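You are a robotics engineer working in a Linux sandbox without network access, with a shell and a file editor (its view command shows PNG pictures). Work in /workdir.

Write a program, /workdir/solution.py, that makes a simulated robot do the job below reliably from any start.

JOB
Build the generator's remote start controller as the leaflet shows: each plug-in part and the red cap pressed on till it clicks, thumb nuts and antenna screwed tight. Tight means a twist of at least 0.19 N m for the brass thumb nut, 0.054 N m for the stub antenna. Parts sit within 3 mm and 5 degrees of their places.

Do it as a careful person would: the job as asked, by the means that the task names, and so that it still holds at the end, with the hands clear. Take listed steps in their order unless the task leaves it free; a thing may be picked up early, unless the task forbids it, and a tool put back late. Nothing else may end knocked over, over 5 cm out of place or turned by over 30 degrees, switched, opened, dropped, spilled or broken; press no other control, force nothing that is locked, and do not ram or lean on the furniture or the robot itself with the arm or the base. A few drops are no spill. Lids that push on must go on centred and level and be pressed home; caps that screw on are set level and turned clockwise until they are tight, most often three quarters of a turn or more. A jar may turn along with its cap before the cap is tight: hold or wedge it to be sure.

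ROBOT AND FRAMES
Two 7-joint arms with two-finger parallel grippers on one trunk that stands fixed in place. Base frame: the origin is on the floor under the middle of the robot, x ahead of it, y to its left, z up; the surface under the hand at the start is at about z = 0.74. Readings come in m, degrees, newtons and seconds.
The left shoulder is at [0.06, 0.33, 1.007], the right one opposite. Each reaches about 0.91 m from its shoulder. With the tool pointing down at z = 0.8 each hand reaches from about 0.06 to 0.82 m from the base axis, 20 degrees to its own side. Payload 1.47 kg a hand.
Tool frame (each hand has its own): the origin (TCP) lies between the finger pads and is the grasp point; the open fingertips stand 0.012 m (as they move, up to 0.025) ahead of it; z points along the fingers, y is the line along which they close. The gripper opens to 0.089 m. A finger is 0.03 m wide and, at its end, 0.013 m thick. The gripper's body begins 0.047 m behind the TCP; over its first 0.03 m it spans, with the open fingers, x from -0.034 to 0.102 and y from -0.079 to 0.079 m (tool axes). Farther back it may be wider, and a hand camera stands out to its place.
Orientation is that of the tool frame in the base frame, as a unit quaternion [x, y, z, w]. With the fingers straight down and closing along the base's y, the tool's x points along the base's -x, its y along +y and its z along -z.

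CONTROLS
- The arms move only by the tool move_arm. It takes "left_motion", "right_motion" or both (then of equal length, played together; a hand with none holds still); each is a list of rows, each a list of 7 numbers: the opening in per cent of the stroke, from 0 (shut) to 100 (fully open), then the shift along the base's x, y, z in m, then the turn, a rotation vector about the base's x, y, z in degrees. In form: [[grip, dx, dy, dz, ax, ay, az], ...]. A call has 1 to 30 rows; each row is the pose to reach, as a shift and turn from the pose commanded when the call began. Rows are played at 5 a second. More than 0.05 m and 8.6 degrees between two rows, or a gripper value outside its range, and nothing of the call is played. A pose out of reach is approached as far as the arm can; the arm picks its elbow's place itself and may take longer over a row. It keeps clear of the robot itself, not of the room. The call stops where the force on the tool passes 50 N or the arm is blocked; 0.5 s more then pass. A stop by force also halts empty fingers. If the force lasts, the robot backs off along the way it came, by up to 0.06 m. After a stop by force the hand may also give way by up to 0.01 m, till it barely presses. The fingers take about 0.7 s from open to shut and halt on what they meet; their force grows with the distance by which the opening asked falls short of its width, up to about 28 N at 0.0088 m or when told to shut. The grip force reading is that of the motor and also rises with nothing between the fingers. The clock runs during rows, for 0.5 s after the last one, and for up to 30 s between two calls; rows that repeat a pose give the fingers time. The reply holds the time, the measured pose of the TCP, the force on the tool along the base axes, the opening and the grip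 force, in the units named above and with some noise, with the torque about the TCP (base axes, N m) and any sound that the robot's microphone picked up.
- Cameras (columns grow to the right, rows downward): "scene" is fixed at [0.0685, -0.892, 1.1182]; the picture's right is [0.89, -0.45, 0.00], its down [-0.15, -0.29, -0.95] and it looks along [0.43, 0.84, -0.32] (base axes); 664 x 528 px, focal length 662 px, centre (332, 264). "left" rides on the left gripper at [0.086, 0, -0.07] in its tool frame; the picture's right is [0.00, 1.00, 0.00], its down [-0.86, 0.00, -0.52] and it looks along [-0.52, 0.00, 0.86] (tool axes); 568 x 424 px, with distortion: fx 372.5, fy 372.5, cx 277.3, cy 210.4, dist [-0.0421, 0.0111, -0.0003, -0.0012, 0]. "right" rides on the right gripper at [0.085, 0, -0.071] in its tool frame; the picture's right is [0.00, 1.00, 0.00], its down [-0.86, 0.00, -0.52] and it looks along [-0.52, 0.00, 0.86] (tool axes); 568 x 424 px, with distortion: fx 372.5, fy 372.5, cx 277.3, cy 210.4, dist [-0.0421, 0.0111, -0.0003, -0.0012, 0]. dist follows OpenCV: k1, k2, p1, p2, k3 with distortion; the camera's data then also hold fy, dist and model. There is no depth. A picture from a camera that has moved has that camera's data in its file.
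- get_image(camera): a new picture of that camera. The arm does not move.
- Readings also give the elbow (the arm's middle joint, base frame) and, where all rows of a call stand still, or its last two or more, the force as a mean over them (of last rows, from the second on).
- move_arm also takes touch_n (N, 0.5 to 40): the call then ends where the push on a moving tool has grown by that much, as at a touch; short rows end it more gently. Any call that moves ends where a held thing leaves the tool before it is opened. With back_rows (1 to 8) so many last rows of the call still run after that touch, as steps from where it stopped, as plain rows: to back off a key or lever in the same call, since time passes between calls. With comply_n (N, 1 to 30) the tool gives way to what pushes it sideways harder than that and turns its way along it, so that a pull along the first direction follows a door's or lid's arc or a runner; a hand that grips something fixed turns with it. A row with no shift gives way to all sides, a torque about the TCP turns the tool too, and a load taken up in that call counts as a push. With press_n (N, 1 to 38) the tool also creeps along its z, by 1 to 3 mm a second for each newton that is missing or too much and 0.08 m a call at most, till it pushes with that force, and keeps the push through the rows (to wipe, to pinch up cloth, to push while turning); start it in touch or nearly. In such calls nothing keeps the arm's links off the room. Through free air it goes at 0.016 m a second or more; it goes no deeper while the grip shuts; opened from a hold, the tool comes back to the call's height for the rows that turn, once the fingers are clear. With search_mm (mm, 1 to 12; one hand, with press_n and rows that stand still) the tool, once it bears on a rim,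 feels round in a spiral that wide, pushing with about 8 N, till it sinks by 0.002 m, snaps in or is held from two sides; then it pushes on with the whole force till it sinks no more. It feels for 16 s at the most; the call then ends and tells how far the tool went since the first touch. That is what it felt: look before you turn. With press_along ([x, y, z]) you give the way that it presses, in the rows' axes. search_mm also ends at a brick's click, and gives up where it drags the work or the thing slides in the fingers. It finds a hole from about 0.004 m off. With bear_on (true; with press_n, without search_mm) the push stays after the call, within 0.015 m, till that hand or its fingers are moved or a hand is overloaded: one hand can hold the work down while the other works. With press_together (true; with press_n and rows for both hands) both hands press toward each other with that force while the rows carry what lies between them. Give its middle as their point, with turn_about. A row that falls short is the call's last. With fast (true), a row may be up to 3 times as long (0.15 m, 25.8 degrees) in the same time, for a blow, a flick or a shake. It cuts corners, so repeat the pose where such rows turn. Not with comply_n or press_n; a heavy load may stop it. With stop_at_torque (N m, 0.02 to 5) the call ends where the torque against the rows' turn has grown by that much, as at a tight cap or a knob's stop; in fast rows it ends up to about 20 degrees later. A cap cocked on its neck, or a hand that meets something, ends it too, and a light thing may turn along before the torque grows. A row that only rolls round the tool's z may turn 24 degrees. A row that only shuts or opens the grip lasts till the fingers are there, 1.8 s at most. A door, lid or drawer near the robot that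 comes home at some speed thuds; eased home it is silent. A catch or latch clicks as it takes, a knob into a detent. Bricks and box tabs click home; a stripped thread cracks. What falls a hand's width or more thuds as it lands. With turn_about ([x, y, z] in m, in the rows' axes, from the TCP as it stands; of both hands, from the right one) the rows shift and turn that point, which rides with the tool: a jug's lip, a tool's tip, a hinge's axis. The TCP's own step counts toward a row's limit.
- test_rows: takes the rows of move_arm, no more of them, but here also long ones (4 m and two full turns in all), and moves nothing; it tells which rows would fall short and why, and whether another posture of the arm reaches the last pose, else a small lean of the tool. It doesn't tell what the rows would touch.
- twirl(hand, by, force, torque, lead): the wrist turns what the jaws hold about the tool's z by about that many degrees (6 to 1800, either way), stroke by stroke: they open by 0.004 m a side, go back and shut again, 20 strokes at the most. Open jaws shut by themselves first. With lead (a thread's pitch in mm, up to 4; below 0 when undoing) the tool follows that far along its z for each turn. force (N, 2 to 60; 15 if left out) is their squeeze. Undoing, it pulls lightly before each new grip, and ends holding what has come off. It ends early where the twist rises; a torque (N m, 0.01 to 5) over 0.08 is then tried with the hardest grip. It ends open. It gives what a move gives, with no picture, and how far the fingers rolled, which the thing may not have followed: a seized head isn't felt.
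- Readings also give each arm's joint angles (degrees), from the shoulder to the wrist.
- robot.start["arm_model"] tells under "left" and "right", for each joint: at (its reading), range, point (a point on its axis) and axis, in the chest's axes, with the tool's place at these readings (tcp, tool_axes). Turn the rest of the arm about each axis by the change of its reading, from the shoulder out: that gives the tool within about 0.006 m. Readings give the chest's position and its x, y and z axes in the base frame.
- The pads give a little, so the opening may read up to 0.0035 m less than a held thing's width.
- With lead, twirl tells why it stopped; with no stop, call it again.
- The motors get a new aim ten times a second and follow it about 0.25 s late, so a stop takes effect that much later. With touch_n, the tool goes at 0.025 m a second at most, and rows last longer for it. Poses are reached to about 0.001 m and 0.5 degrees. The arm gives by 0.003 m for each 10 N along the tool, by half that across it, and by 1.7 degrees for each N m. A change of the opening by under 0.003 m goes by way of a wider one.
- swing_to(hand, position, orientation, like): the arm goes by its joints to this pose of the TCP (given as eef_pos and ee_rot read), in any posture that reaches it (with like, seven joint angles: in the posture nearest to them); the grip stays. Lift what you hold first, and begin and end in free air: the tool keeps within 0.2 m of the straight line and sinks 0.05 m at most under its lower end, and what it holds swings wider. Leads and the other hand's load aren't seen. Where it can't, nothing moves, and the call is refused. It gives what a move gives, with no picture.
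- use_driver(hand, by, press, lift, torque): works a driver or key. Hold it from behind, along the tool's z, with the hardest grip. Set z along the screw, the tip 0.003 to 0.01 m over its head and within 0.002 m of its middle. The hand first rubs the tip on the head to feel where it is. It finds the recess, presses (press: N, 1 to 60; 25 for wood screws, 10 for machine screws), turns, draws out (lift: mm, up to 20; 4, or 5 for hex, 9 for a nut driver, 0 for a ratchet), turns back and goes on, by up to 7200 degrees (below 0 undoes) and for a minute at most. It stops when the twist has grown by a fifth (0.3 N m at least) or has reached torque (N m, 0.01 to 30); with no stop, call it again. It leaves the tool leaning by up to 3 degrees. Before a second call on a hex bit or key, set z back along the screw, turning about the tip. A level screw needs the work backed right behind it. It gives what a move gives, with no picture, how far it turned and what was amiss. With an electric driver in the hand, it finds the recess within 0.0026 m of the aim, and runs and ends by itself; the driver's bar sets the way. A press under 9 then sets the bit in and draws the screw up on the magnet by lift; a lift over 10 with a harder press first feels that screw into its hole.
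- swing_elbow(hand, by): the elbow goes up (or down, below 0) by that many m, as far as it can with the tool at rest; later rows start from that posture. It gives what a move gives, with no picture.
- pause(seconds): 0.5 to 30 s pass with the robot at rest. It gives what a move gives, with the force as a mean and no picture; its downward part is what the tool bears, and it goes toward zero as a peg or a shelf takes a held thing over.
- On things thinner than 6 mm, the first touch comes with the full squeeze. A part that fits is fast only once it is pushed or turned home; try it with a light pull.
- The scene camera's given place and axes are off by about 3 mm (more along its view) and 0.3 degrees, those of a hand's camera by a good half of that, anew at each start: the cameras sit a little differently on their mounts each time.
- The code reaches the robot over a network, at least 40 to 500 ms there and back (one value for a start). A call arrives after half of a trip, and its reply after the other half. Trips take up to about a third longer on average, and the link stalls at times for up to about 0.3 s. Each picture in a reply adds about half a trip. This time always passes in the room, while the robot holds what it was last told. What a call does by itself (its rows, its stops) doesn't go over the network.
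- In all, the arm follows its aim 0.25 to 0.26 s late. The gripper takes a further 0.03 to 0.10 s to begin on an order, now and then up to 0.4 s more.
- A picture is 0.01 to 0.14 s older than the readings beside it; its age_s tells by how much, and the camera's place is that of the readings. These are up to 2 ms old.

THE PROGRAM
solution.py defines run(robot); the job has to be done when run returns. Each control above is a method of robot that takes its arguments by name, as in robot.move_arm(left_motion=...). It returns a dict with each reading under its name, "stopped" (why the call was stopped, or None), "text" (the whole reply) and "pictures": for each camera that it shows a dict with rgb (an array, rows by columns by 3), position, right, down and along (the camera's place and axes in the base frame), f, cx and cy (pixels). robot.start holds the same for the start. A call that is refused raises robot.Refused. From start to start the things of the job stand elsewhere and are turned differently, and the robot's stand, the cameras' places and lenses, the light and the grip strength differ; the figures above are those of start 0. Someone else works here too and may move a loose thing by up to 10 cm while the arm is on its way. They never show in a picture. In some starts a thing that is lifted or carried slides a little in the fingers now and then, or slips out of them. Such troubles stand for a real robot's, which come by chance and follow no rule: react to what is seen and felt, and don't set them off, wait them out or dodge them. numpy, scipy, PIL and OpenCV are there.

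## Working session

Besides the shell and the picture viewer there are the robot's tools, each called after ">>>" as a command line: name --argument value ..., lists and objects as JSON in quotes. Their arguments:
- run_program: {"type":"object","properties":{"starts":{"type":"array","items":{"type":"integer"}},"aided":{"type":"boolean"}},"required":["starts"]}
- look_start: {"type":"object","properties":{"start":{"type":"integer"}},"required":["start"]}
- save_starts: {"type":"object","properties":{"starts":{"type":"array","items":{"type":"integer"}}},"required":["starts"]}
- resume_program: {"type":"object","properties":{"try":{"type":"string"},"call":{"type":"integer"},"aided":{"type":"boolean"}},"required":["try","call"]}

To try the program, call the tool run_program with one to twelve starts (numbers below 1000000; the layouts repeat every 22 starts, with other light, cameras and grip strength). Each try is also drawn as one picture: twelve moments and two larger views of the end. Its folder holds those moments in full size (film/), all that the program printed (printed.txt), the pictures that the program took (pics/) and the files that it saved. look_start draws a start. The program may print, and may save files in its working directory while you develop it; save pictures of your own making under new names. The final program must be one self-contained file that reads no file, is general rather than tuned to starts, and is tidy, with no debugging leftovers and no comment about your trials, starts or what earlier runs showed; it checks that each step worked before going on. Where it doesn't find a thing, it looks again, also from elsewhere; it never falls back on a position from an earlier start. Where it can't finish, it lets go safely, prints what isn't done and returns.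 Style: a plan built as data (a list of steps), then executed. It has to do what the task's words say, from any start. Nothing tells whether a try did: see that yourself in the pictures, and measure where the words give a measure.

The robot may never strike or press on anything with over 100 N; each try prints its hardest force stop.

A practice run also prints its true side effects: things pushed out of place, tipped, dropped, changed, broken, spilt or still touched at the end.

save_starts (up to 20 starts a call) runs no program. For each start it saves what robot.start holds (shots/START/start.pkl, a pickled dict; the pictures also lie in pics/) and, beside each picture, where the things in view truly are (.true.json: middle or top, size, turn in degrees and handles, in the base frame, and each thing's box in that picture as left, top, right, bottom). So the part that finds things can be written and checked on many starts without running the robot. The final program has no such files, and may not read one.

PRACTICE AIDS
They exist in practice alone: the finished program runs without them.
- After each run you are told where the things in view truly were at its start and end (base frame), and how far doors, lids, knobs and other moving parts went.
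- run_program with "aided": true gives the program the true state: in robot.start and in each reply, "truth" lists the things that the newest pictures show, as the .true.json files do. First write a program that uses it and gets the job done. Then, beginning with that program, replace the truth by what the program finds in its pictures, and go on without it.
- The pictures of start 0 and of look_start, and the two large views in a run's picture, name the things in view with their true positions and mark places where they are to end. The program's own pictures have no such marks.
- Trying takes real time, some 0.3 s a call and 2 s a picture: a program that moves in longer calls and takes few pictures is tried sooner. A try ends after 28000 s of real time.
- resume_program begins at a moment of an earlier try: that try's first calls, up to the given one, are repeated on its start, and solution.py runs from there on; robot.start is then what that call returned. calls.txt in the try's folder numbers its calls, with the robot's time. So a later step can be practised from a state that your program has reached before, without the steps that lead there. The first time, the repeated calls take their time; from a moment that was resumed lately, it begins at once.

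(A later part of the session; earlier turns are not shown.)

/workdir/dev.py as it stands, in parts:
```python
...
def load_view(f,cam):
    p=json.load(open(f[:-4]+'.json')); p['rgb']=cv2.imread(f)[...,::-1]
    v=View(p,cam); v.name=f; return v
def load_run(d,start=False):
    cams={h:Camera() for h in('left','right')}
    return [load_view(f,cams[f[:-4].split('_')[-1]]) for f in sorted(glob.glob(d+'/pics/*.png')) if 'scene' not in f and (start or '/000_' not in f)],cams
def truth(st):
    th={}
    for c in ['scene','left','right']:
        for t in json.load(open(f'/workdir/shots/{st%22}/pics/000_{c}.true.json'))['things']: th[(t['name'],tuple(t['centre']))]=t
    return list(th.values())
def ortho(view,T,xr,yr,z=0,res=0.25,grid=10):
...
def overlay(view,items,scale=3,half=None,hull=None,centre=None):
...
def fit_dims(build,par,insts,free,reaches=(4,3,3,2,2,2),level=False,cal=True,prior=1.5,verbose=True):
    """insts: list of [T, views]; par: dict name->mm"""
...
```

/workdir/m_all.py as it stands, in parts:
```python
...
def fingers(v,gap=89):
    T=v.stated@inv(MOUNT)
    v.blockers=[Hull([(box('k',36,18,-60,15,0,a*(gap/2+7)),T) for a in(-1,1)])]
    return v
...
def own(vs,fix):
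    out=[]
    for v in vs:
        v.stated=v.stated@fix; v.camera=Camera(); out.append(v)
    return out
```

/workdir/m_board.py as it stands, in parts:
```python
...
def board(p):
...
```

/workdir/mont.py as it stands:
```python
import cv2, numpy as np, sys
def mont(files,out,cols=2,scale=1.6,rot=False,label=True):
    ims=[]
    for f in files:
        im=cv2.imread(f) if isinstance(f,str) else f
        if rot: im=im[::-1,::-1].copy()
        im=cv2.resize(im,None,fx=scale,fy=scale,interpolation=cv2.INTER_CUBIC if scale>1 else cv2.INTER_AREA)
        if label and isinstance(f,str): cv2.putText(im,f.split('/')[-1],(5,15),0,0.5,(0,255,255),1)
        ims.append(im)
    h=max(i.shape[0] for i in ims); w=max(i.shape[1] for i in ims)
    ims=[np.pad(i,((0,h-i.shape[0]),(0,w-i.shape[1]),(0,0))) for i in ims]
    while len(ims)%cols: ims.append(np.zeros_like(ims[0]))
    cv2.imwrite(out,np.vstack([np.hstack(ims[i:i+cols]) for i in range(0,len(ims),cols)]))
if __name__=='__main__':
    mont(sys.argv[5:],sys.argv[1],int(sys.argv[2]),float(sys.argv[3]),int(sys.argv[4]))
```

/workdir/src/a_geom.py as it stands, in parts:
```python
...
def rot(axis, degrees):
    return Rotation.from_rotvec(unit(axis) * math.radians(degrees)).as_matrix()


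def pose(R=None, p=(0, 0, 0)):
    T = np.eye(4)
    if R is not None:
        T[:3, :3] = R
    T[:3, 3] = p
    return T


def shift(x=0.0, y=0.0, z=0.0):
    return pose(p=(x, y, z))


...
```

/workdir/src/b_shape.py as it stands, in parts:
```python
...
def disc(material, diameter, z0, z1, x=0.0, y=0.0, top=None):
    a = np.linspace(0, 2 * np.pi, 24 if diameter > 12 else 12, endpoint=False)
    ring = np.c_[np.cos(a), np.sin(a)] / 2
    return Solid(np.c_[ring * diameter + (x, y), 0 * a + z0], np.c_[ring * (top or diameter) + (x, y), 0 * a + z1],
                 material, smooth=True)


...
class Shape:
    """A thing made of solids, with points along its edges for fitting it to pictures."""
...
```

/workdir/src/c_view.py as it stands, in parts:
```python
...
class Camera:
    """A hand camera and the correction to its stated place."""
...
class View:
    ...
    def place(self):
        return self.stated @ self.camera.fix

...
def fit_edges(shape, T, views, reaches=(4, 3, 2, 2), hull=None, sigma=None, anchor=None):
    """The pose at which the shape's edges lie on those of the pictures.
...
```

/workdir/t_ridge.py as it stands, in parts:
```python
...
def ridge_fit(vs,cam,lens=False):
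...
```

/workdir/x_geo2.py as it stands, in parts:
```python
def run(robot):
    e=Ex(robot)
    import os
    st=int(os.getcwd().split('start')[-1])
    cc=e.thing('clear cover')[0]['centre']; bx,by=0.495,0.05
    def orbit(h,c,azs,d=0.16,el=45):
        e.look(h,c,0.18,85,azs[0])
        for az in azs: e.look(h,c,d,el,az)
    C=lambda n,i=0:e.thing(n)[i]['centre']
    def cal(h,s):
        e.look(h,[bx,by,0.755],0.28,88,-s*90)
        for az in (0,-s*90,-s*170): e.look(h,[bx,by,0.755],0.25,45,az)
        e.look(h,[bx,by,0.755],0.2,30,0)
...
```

View /workdir/v/a.png

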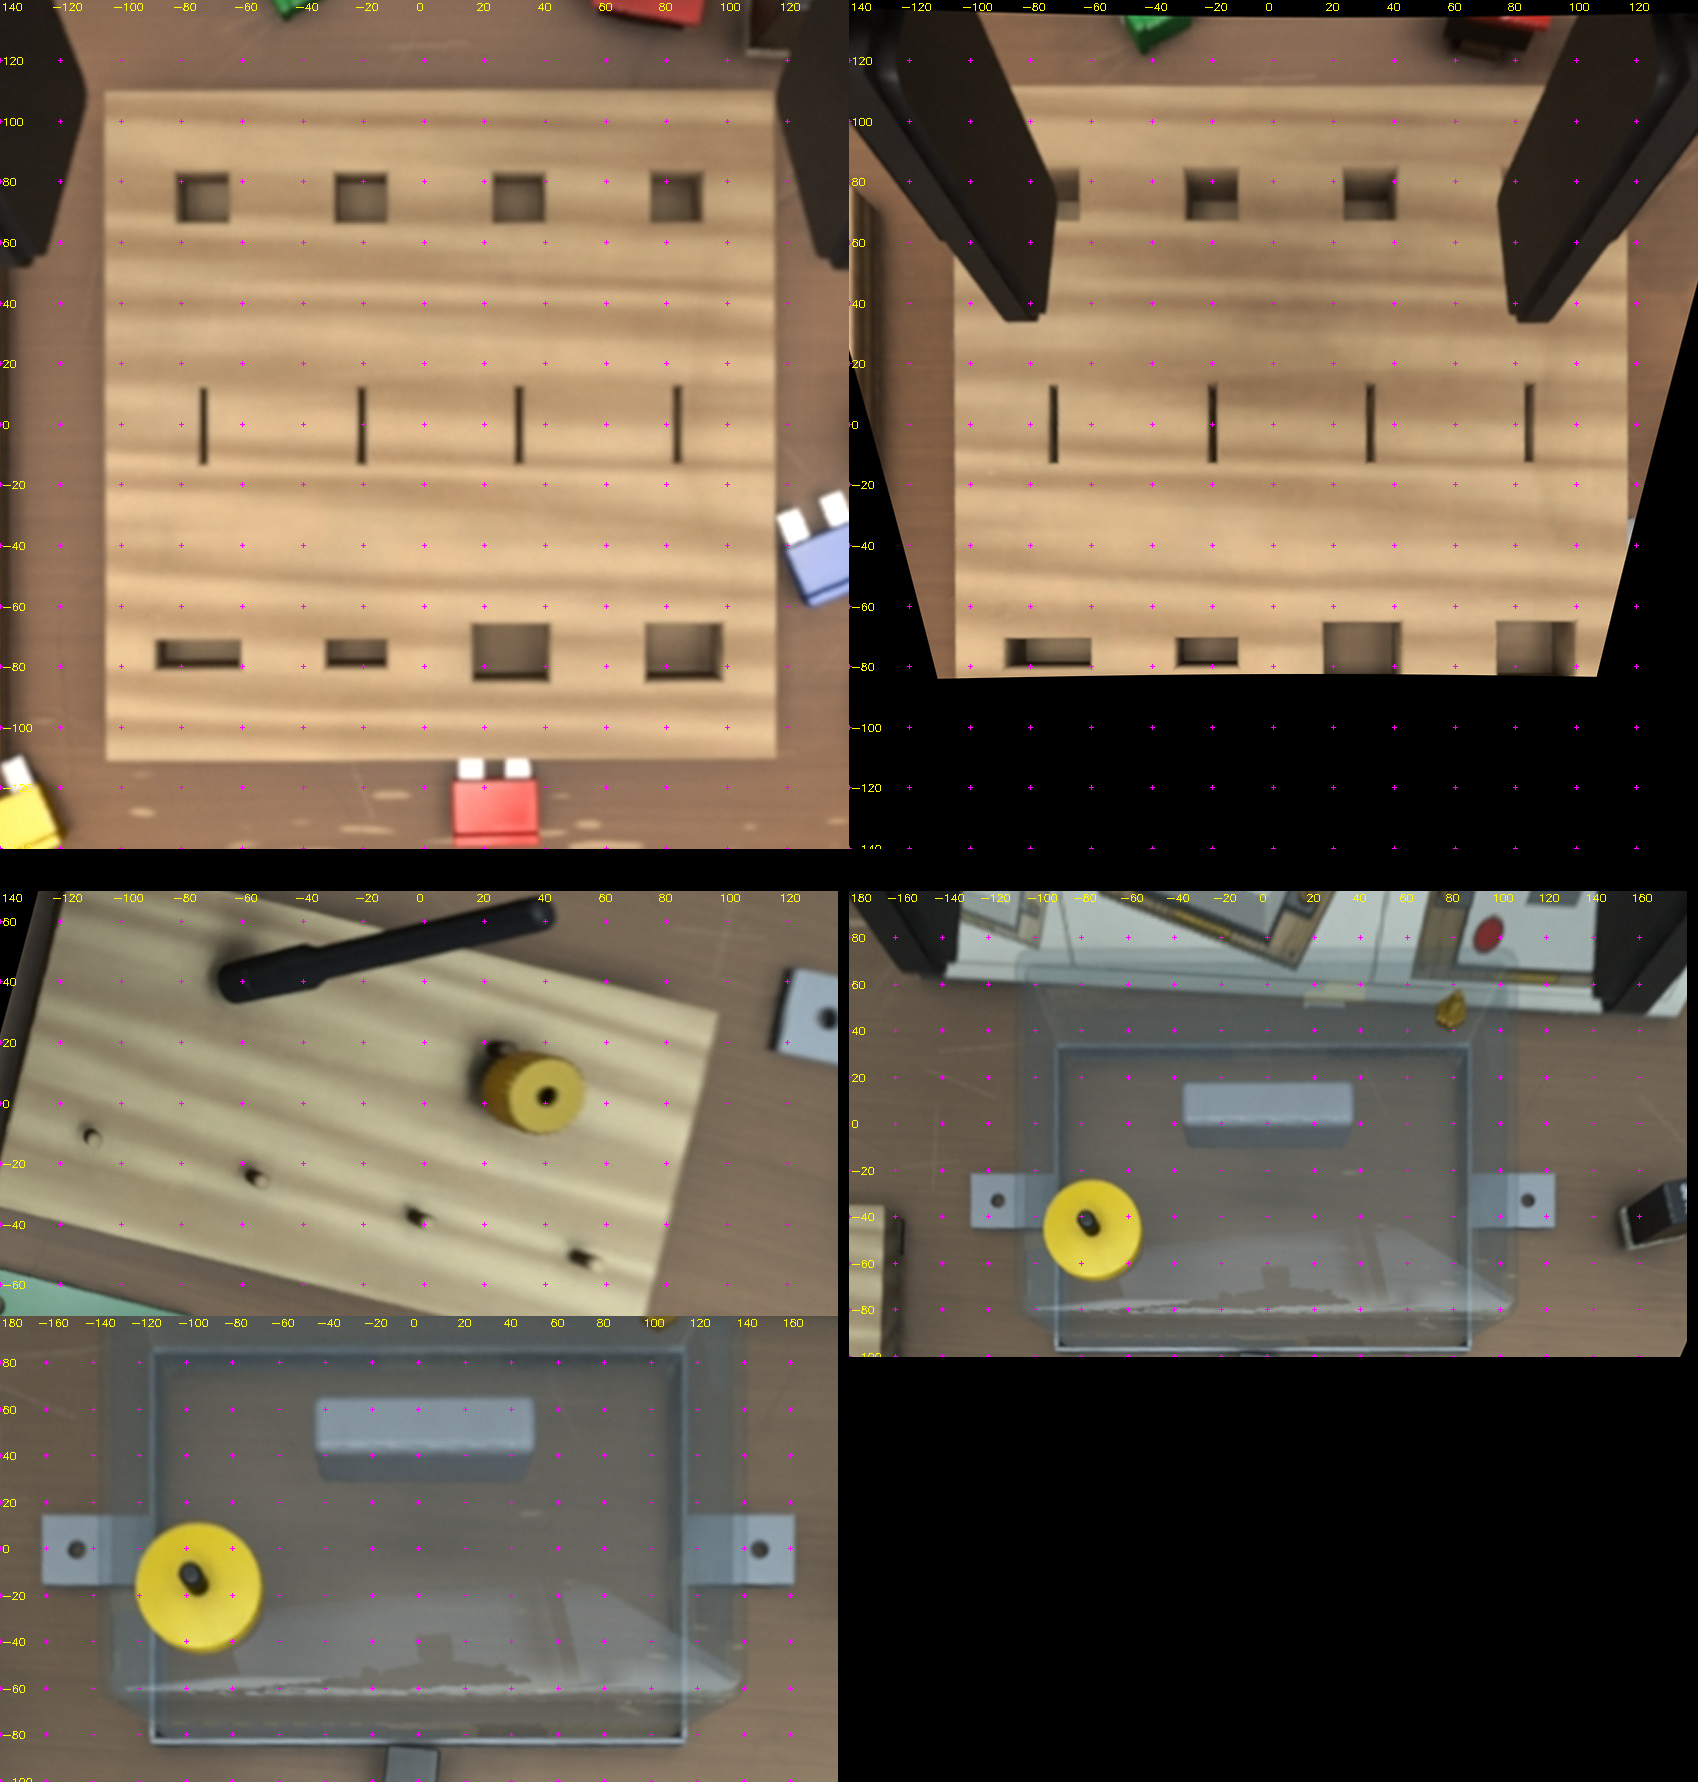

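```bash
cd /workdir && cat >> m_all.py <<'EOF'
def tray(p):
    z=p['z']; s=[box('w',p['W'],p['W'],p['z0'],z)]
    for x in (-1.5,-.5,.5,1.5):
        s+=[box('k',p['rw'],p['rd'],z,z+.05,x*p['px'],p['ry']),box('k',p['sw'],p['sd'],z,z+.05,x*p['px'],0)]
    for i in range(4): s.append(box('k',p['w%d'%min(i,2)],p['d%d'%(i//2)],z,z+.05,p['x%d'%i],-p['ry']))
    return Shape(s,3)
ptr=dict(z=18,z0=1,W=220,rw=17.5,rd=16.3,px=52,ry=75,sw=2.4,sd=25.5,w0=28,w1=20.5,w2=25.5,d0=9,d1=18.5,x0=-80,x1=-28,x2=23,x3=80)
def pegs(p):
    z=p['z']; s=[box('w',p['W'],p['D'],1,z)]
    s+=[disc('w',p['pd'],z,z+p['ph'],x*p['px'],p['py']) for x in (-1.5,-.5,.5,1.5)]
    return Shape(s,3)
ppg=dict(z=18,W=220,D=110,pd=4,ph=7,px=56,py=-28)
def cover(p):
    s=[]
    for a in(-1,1):
        s+=[box('g',p['W'],p['t'],0,p['rh'],0,a*(p['D']-p['t'])/2),box('g',p['t'],p['D']-2*p['t'],0,p['rh'],a*(p['W']-p['t'])/2,0)]
        s+=[box('g',p['ex']-p['W']/2,p['ed'],0,p['eh'],a*(p['ex']+p['W']/2)/2),disc('k',p['hd'],p['eh'],p['eh']+.05,a*148)]
    z=p['z']
    s+=[box('g',p['hw'],p['hdp'],z,p['hz']),disc('y',p['yd'],z,p['yz'],p['yx'],p['yy']),disc('k',p['sd'],p['yz'],p['sz'],p['yx'],p['yy']),
        disc('b',p['bd'],z,p['bz'],p['bx'],p['by']),disc('b',p['cd'],p['bz'],p['cz'],p['bx'],p['by'])]
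    return Shape(s,2)
pcv=dict(W=229,D=169,t=2,rh=5,ex=162,ed=30,eh=3,hd=7.5,z=70,hw=70,hdp=17,hz=90,yd=43,yz=73,yx=-76,yy=-44,sd=8,sz=84,bd=12,bz=73,bx=80,by=50,cd=6,cz=81)
def nut(p):
    return Shape([disc('b',p['hd'],0,p['z1']),disc('b',p['d'],p['z1'],p['z2']),disc('k',p['od'],p['z2'],p['z2']+.05)],1.5)
pnu=dict(hd=14,z1=4,d=24,z2=14,od=6)
def cap(p):
    return Shape([disc('r',p['sd'],0,p['z1']),disc('r',p['d0'],p['z1'],p['z2'],top=p['d']),disc('r',p['d'],p['z2'],p['z3'],top=p['d1']),disc('r',p['d1'],p['z3'],p['z4'],top=p['d2'])],1.5)
pcp=dict(sd=20,z1=12,d0=37,z2=16,d=38,z3=20,d1=34,z4=24,d2=18)
def antenna(p):
    return Shape([disc('k',p['d'],0,p['z1']),disc('k',p['d'],p['z1'],p['z2'],top=p['d1']),disc('k',p['d1'],p['z2'],p['z3'],top=p['d2'])],1.5)
pan=dict(d=14,z1=22,z2=28,d1=9.5,z3=85,d2=8.5)
EOF
cat > t2.py <<'EOF'
exec(open('m_all.py').read())
F=pickle.load(open('fix.pkl','rb'))
V={st:own([fingers(v) for v in load_run('runs/006_start%d'%st)[0]],F[st]) for st in (22,44,66)}
ims=[];out={}
def go(name,build,p,T,vs,fixed=(),level=True,show=(1,2),half=62,reaches=(3,3,2,2,2,2),prior=1,r0=(5,4,3,3)):
    print(name); T=fit_edges(build(p),T,vs,r0,sigma=[.003,.003,1e-5 if level else .003]+([1e-4]*2 if level else [.1,.1])+[.1])
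    I=[[T,vs]]; q=fit_dims(build,p,I,[k for k in p if k not in fixed],level=level,cal=0.0003,prior=prior,reaches=reaches)
    out[name]=q
    for i in show: ims.append(overlay(vs[i],[(build(q),I[0][0])],210/half,half)[::-1,::-1])
go('fuse',fuse,pfu,pose(rot(Z,120)@rot(Y,87),(0.672,-0.228,0.7445))@shift(0,0,-0.005),V[44][16:],level=False)
go('nut',nut,pnu,pose(None,(0.481,0.094,0.758)),V[66][5:9])
go('cap',cap,pcp,pose(None,(0.736,0.469,0.74)),V[66][9:12])
go('antenna',antenna,pan,pose(None,(0.681,0.408,0.758)),V[66][12:18],half=90)
mont(ims,'v/a.png',4,1); ims=[]
go('tray',tray,ptr,pose(rot(Z,-90),(0.51,-0.2755,0.74)),V[22][5:13],half=210,show=(1,5))
go('pegs',pegs,ppg,pose(rot(Z,-89),(0.651,0.367,0.74)),V[66][15:18],half=210,reaches=(8,6,5,4,3,3,2,2),prior=3,r0=(14,10,8,6))
go('cover',cover,pcv,pose(rot(Z,-87),(0.725,0.062,0.74)),V[66][18:],half=210,show=(0,2,4,6),reaches=(7,6,5,4,4,3,3,2,2),prior=2,r0=(4,3))
mont(ims,'v/b.png',4,1.1)
EOF
time OMP_NUM_THREADS=1 python t2.py
```

```text
fuse
median miss 0.254 t=6.93, w=28.36, h1=18.38, h=21.45, t2=9.11, w2=28.70, bt=0.15, bw=8.28, bl=11.07, by=8.09
  pose [ 674.13 -232.69  742.67] 135.1 86.7
nut
median miss 0.184 hd=13.76, z1=3.50, d=23.28, z2=13.46, od=6.47
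  pose [481.98  94.55 758.72] -3.72 0.0
cap
median miss 0.249 sd=20.32, z1=11.68, d0=37.40, z2=16.91, d=38.02, z3=20.33, d1=35.62, z4=23.84, d2=17.62
  pose [736.14 469.7  739.6 ] 0.27 0.0
antenna
median miss 1.047 d=13.83, z1=22.26, z2=27.45, d1=9.69, z3=84.91, d2=7.99
  pose [681.13 408.08 757.94] -1.46 0.0
tray
median miss 0.18 z=17.93, z0=1.07, W=220.30, rw=17.33, rd=16.91, px=51.90, ry=74.98, sw=2.72, sd=25.86, w0=28.16, w1=20.24, w2=25.64, d0=9.39, d1=19.19, x0=-79.85, x1=-27.83, x2=23.04, x3=79.86
  pose [ 510.08 -275.45  741.08] -89.82 0.0
pegs
median miss 0.096 z=20.53, W=219.94, D=113.53, pd=5.35, ph=7.21, px=55.48, py=-27.63
  pose [645.82 371.4  736.33] -88.83 0.0
cover
median miss 0.347 W=228.32, D=167.40, t=-0.00, rh=1.85, ex=162.53, ed=29.95, eh=-0.29, hd=8.09, z=66.93, hw=68.76, hdp=16.35, hz=85.25, yd=41.96, yz=70.65, yx=-75.26, yy=-45.07, sd=7.65, sz=80.16, bd=12.00, bz=68.29, bx=80.95, by=50.32, cd=2.41, cz=77.21
  pose [725.19  62.64 742.78] -87.01 0.0
real	0m32.462s
user	0m32.300s
sys	0m0.136s
```

View /workdir/v/a.png

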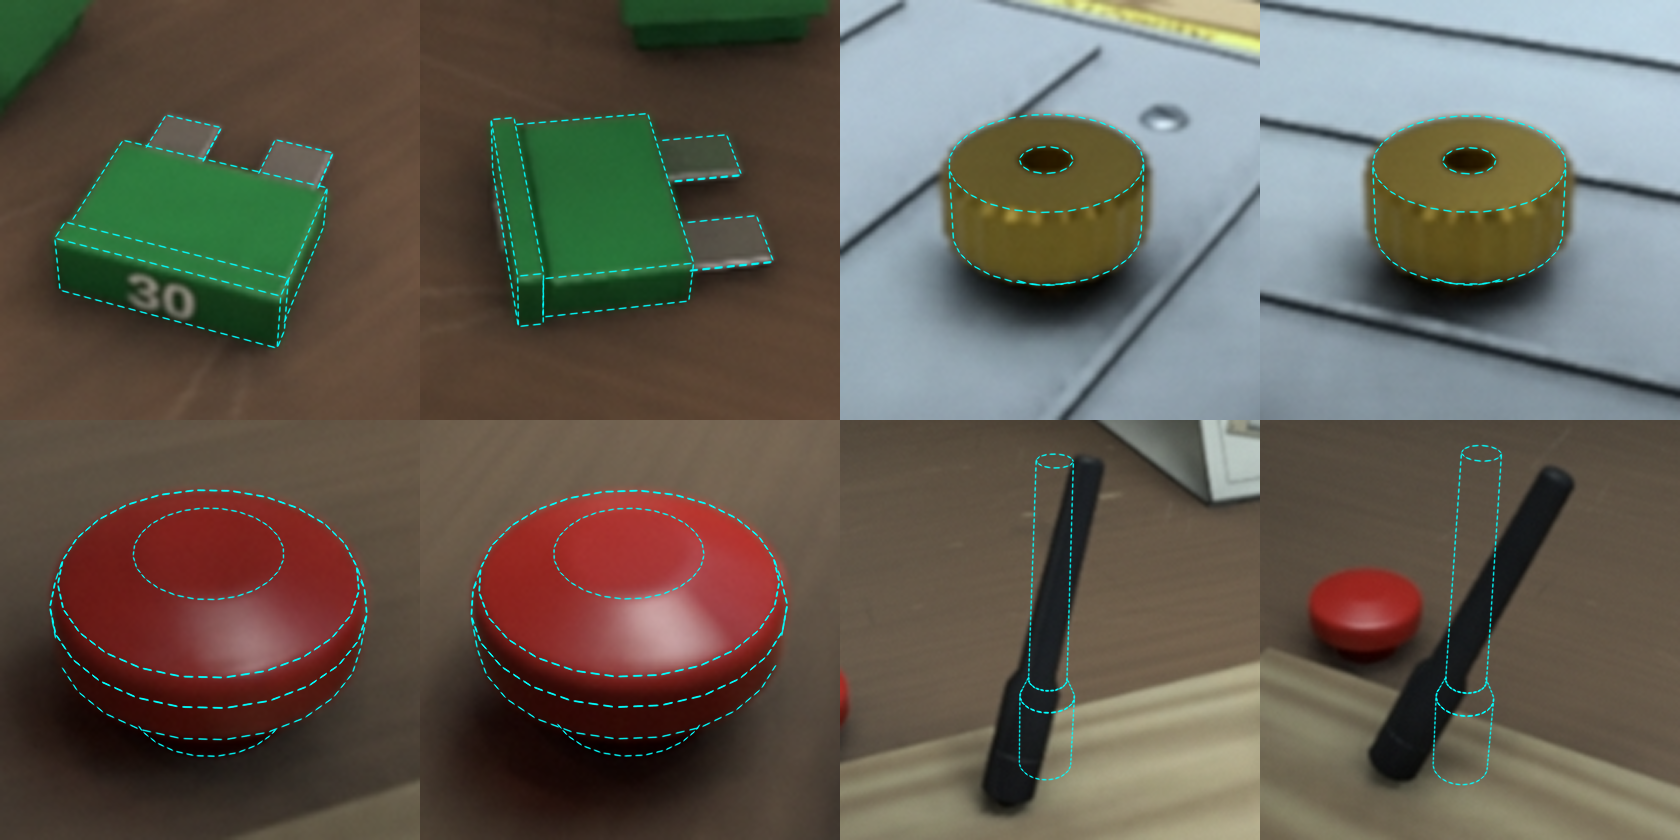

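View /workdir/v/b.png

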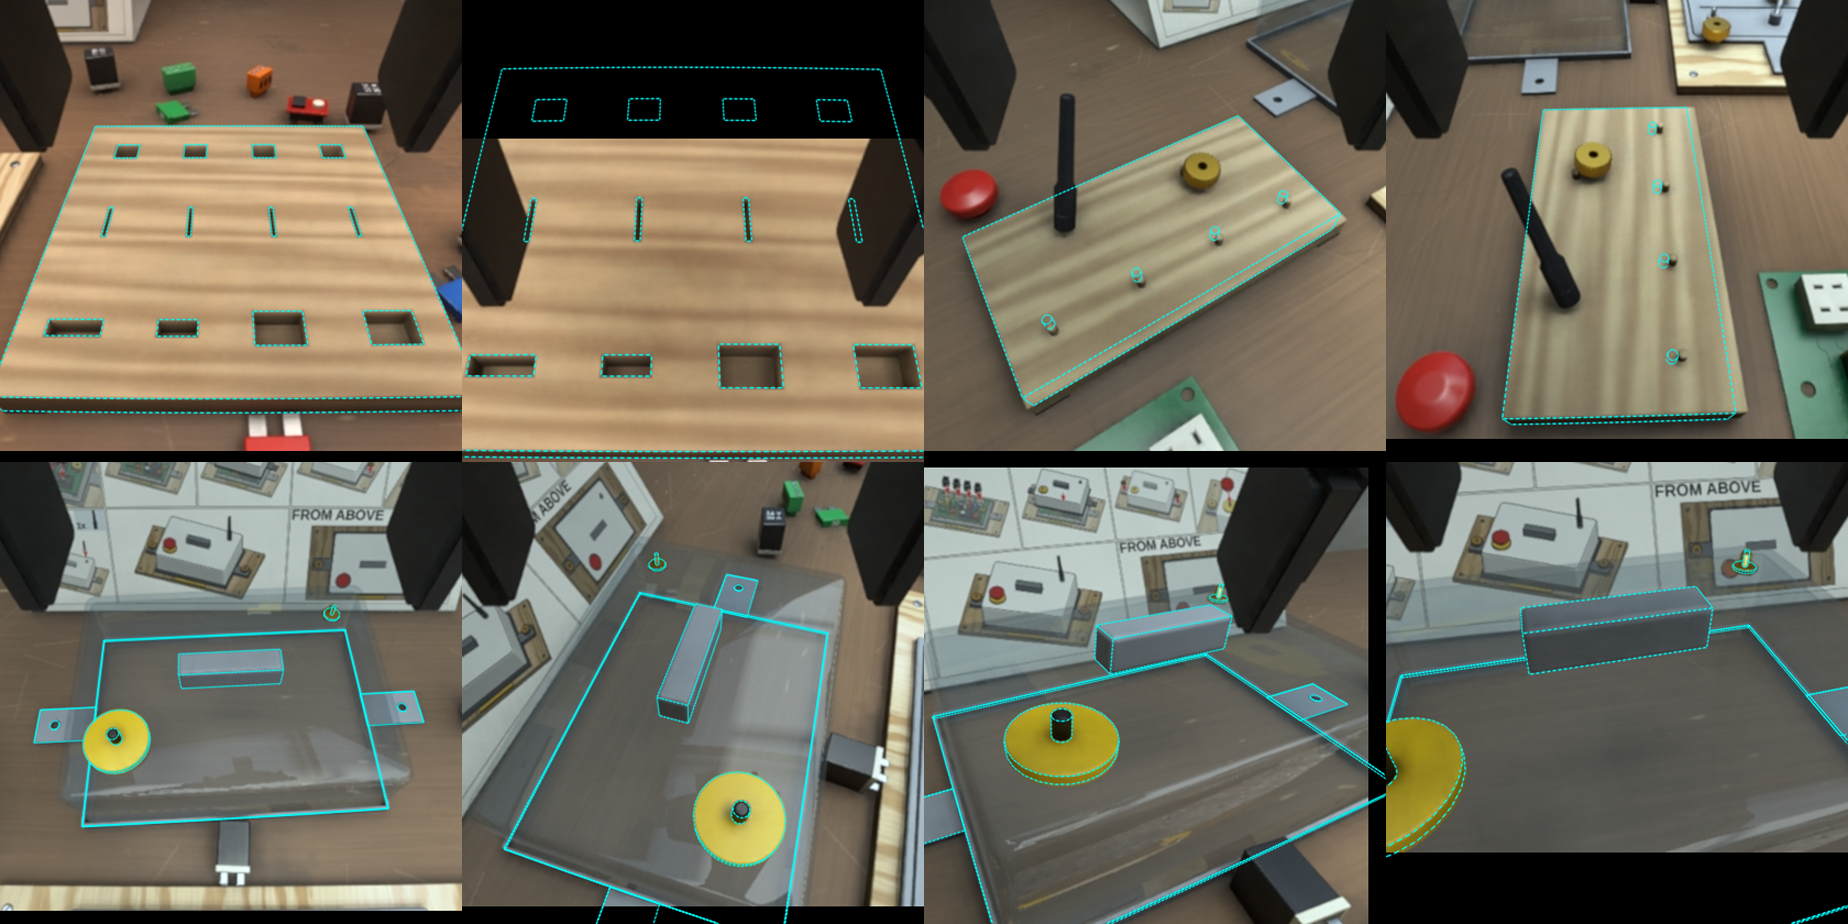

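```bash
cd /workdir && cat > t2.py <<'EOF'
exec(open('m_board.py').read().split("if __name__")[0])
exec(open('t_ridge.py').read())
pb0=pickle.load(open('dims0.pkl','rb'))[0]
V,c=load_run('runs/005_start0'); V=[fingers(v) for v in V]; ridge_fit(V[10:],c['left'])
p={k:(v-2 if k in('rz','fz','tz','mz','kz') else v) for k,v in pb0.items()}; p['t']=1.6
vs=own(V[:10],c['left'].fix)
T=fit_edges(board(p),pose(rot(Z,-179),(0.454,0.464,0.74)),vs,(5,4,3),sigma=[.003]*3+[1e-4,1e-4,.1])
I=[[T,vs]]
q=fit_dims(board,p,I,[k for k in p if k not in('t','ky','kx')],level=True,cal=0.0003,prior=0.7,reaches=(3,2,2,2))
mont([overlay(vs[i],[(board(q),I[0][0])],2.2,200)[130:-130] for i in (9,1,2,6)],'v/a.png',2,1,1)
EOF
time OMP_NUM_THREADS=1 python t2.py; python mont.py v/b.png 4 0.8 1 runs/004_start0/pics/0{14,16,19,32,35}_*.png runs/004_start17/pics/000_left.png runs/004_start1/pics/000_left.png runs/004_start3/pics/000_right.png
```

```text
[0.15, 0.09, 0.11, 0.12, 0.11, 0.34, 0.2, 0.1, 0.07] [155, 160, 148, 120, 155, 66, 55, 59, 50]
0.13 [495.07  49.58 741.4 ] -89.89 [ 0.566  2.973 -0.81  -0.331 -0.011 -0.071] 
median miss 0.304 W=199.97, D=139.74, hx=87.16, hd=8.08, r0=-66.14, r1=-22.10, r2=22.01, r3=66.06, rw=27.45, rd=29.82, rz=15.00, ry=46.15, sw=5.58, sd=2.04, sx=5.61, sy=6.97, f0=-58.13, f1=-33.08, f2=33.02, f3=58.09, fw=13.16, fd=30.92, fe=1.74, fz=14.86, fy=0.08, fsw=2.12, fsd=8.99, fsy=8.02, t0=-66.13, t1=-24.09, tw0=38.11, tw1=30.53, td=17.73, tz=15.08, ty=-47.96, pw0=27.63, pw1=19.59, pd=9.18, m0=20.96, m1=66.12, mw=39.68, md=27.66, mz=15.03, my=-47.95, ml=25.70, ms=15.59, mt=2.92, msy=8.04, kw=24.04, kd=25.85, kz=29.73
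  pose [454.29 463.91 740.08] -178.74 0.0
real	0m29.674s
user	0m29.214s
sys	0m0.268s
```

View /workdir/v/a.png

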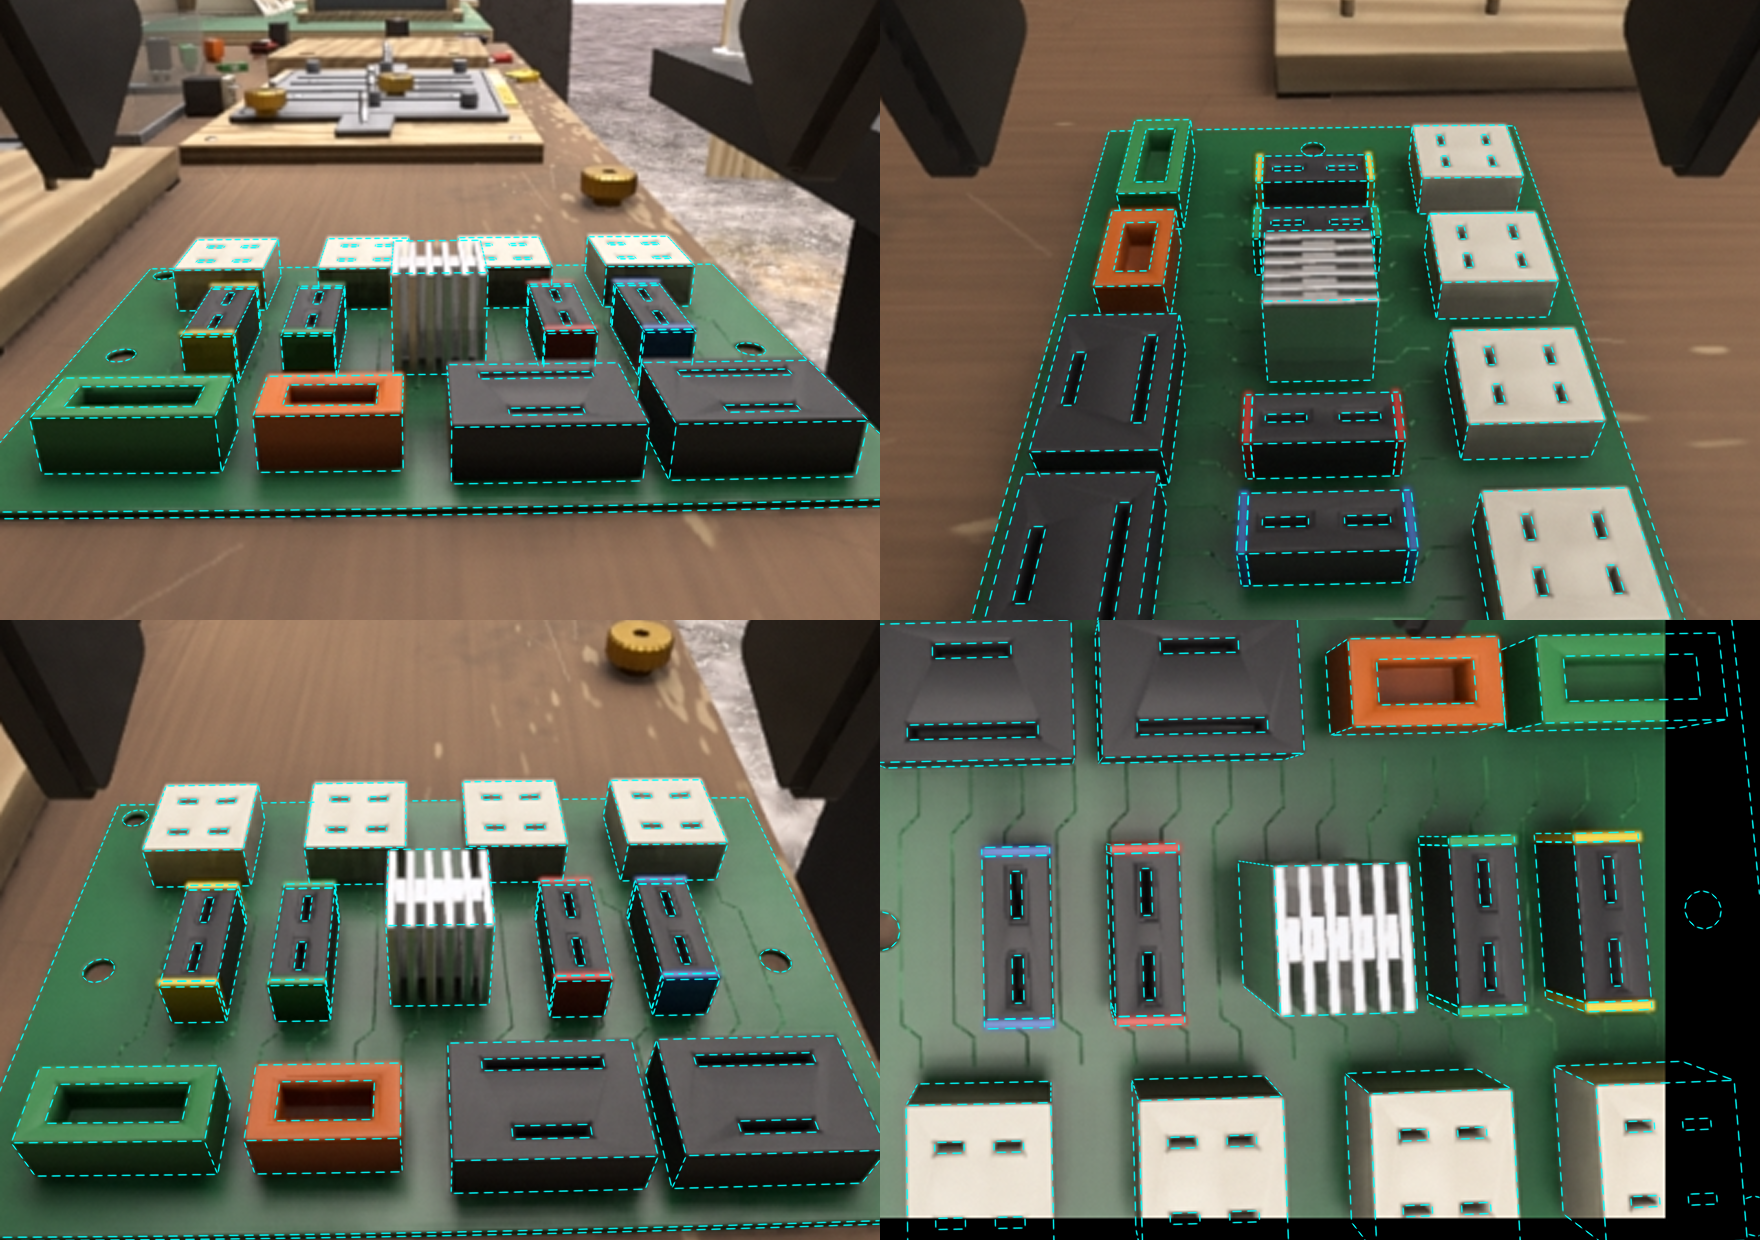

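View /workdir/v/b.png

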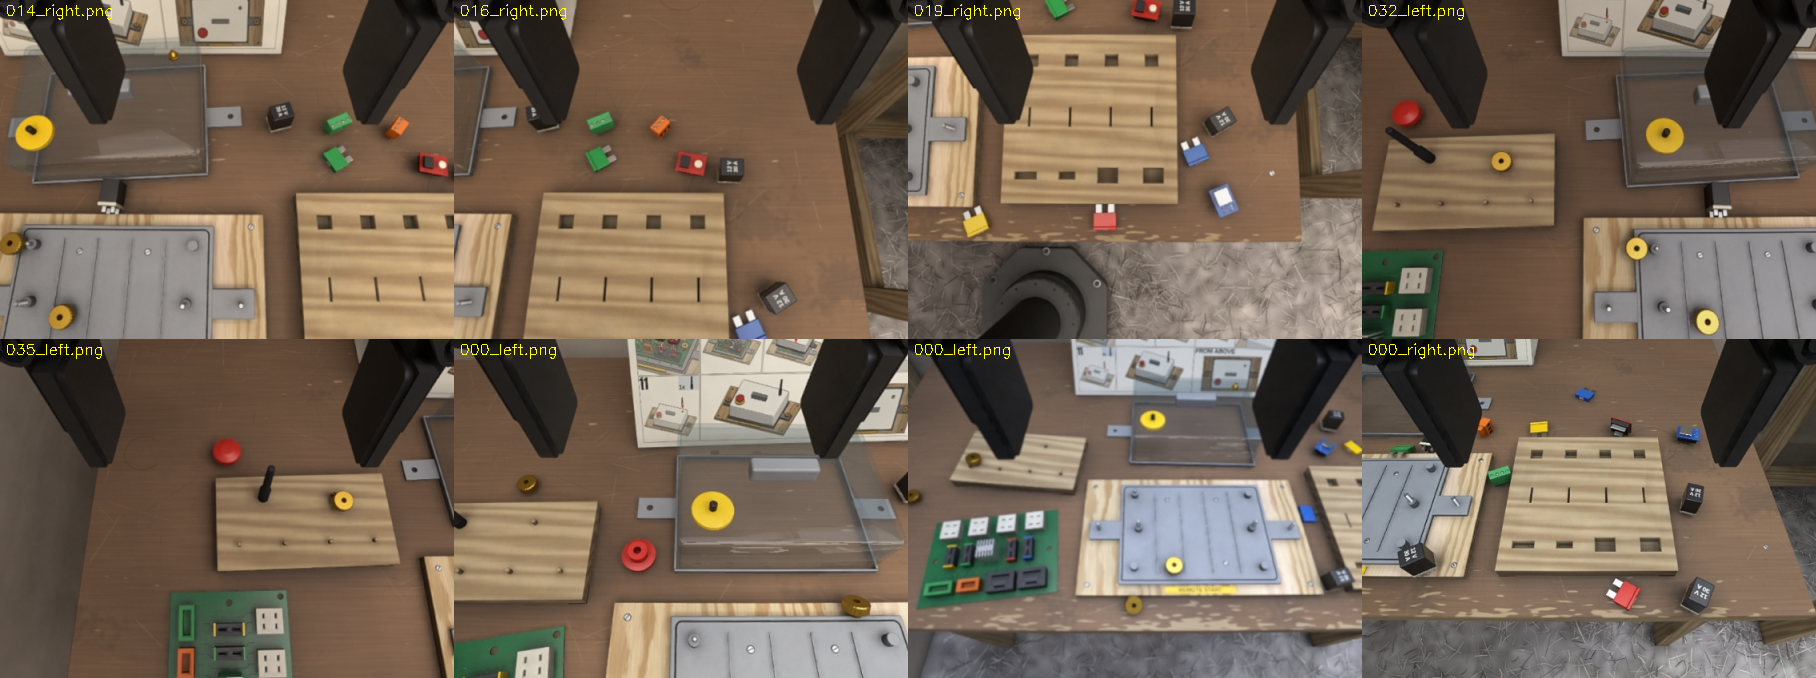

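```bash
cd /workdir && cat > t2.py <<'EOF'
exec(open('m_all.py').read())
v=load_view('shots/0/pics/000_scene.png',Camera())
def ray(v,u): return v.place[:3,:3]@np.r_[(np.array(u)-v.centre)/v.f,1]
def hit(v,u,ax,val): d=ray(v,u); o=v.place[:3,3]; return o+d*(val-o[ax])/d[ax]
br=hit(v,(541,279),2,0.742); print(br, hit(v,(641,109),1,br[1]), hit(v,(630,255),1,br[1]))
tr=hit(v,(641,109),1,br[1]); print(hit(v,(473,92),2,tr[2]))
ims=[]
for st in range(22):
    cc=[t for t in truth(st) if t['name']=='clear cover'][0]['centre']
    T=pose(rot(Z,-90),(cc[0],cc[1],0.74))
    a=[ortho(load_view(f'shots/{st}/pics/000_{h}.png',Camera()),T,(-330,330),(-100,260),0,1.8,0) for h in('left','right','scene')]
    im=a[0].copy(); im[:,183:]=a[1][:,183:]; m=im.max(2)<45; im[m]=a[2][m]
    cv2.drawMarker(im,(183,144),(0,0,255)); cv2.line(im,(0,144-67),(366,144-67),(0,0,255)); cv2.putText(im,str(st),(3,15),0,0.6,(0,255,255),2); ims.append(im)
mont(ims,'v/a.png',5,1)
EOF
OMP_NUM_THREADS=1 python t2.py
```

```text
[ 0.839 -0.134  0.742] [ 1.018 -0.134  1.008] [ 1.046 -0.134  0.753]
[0.999 0.276 1.008]
```

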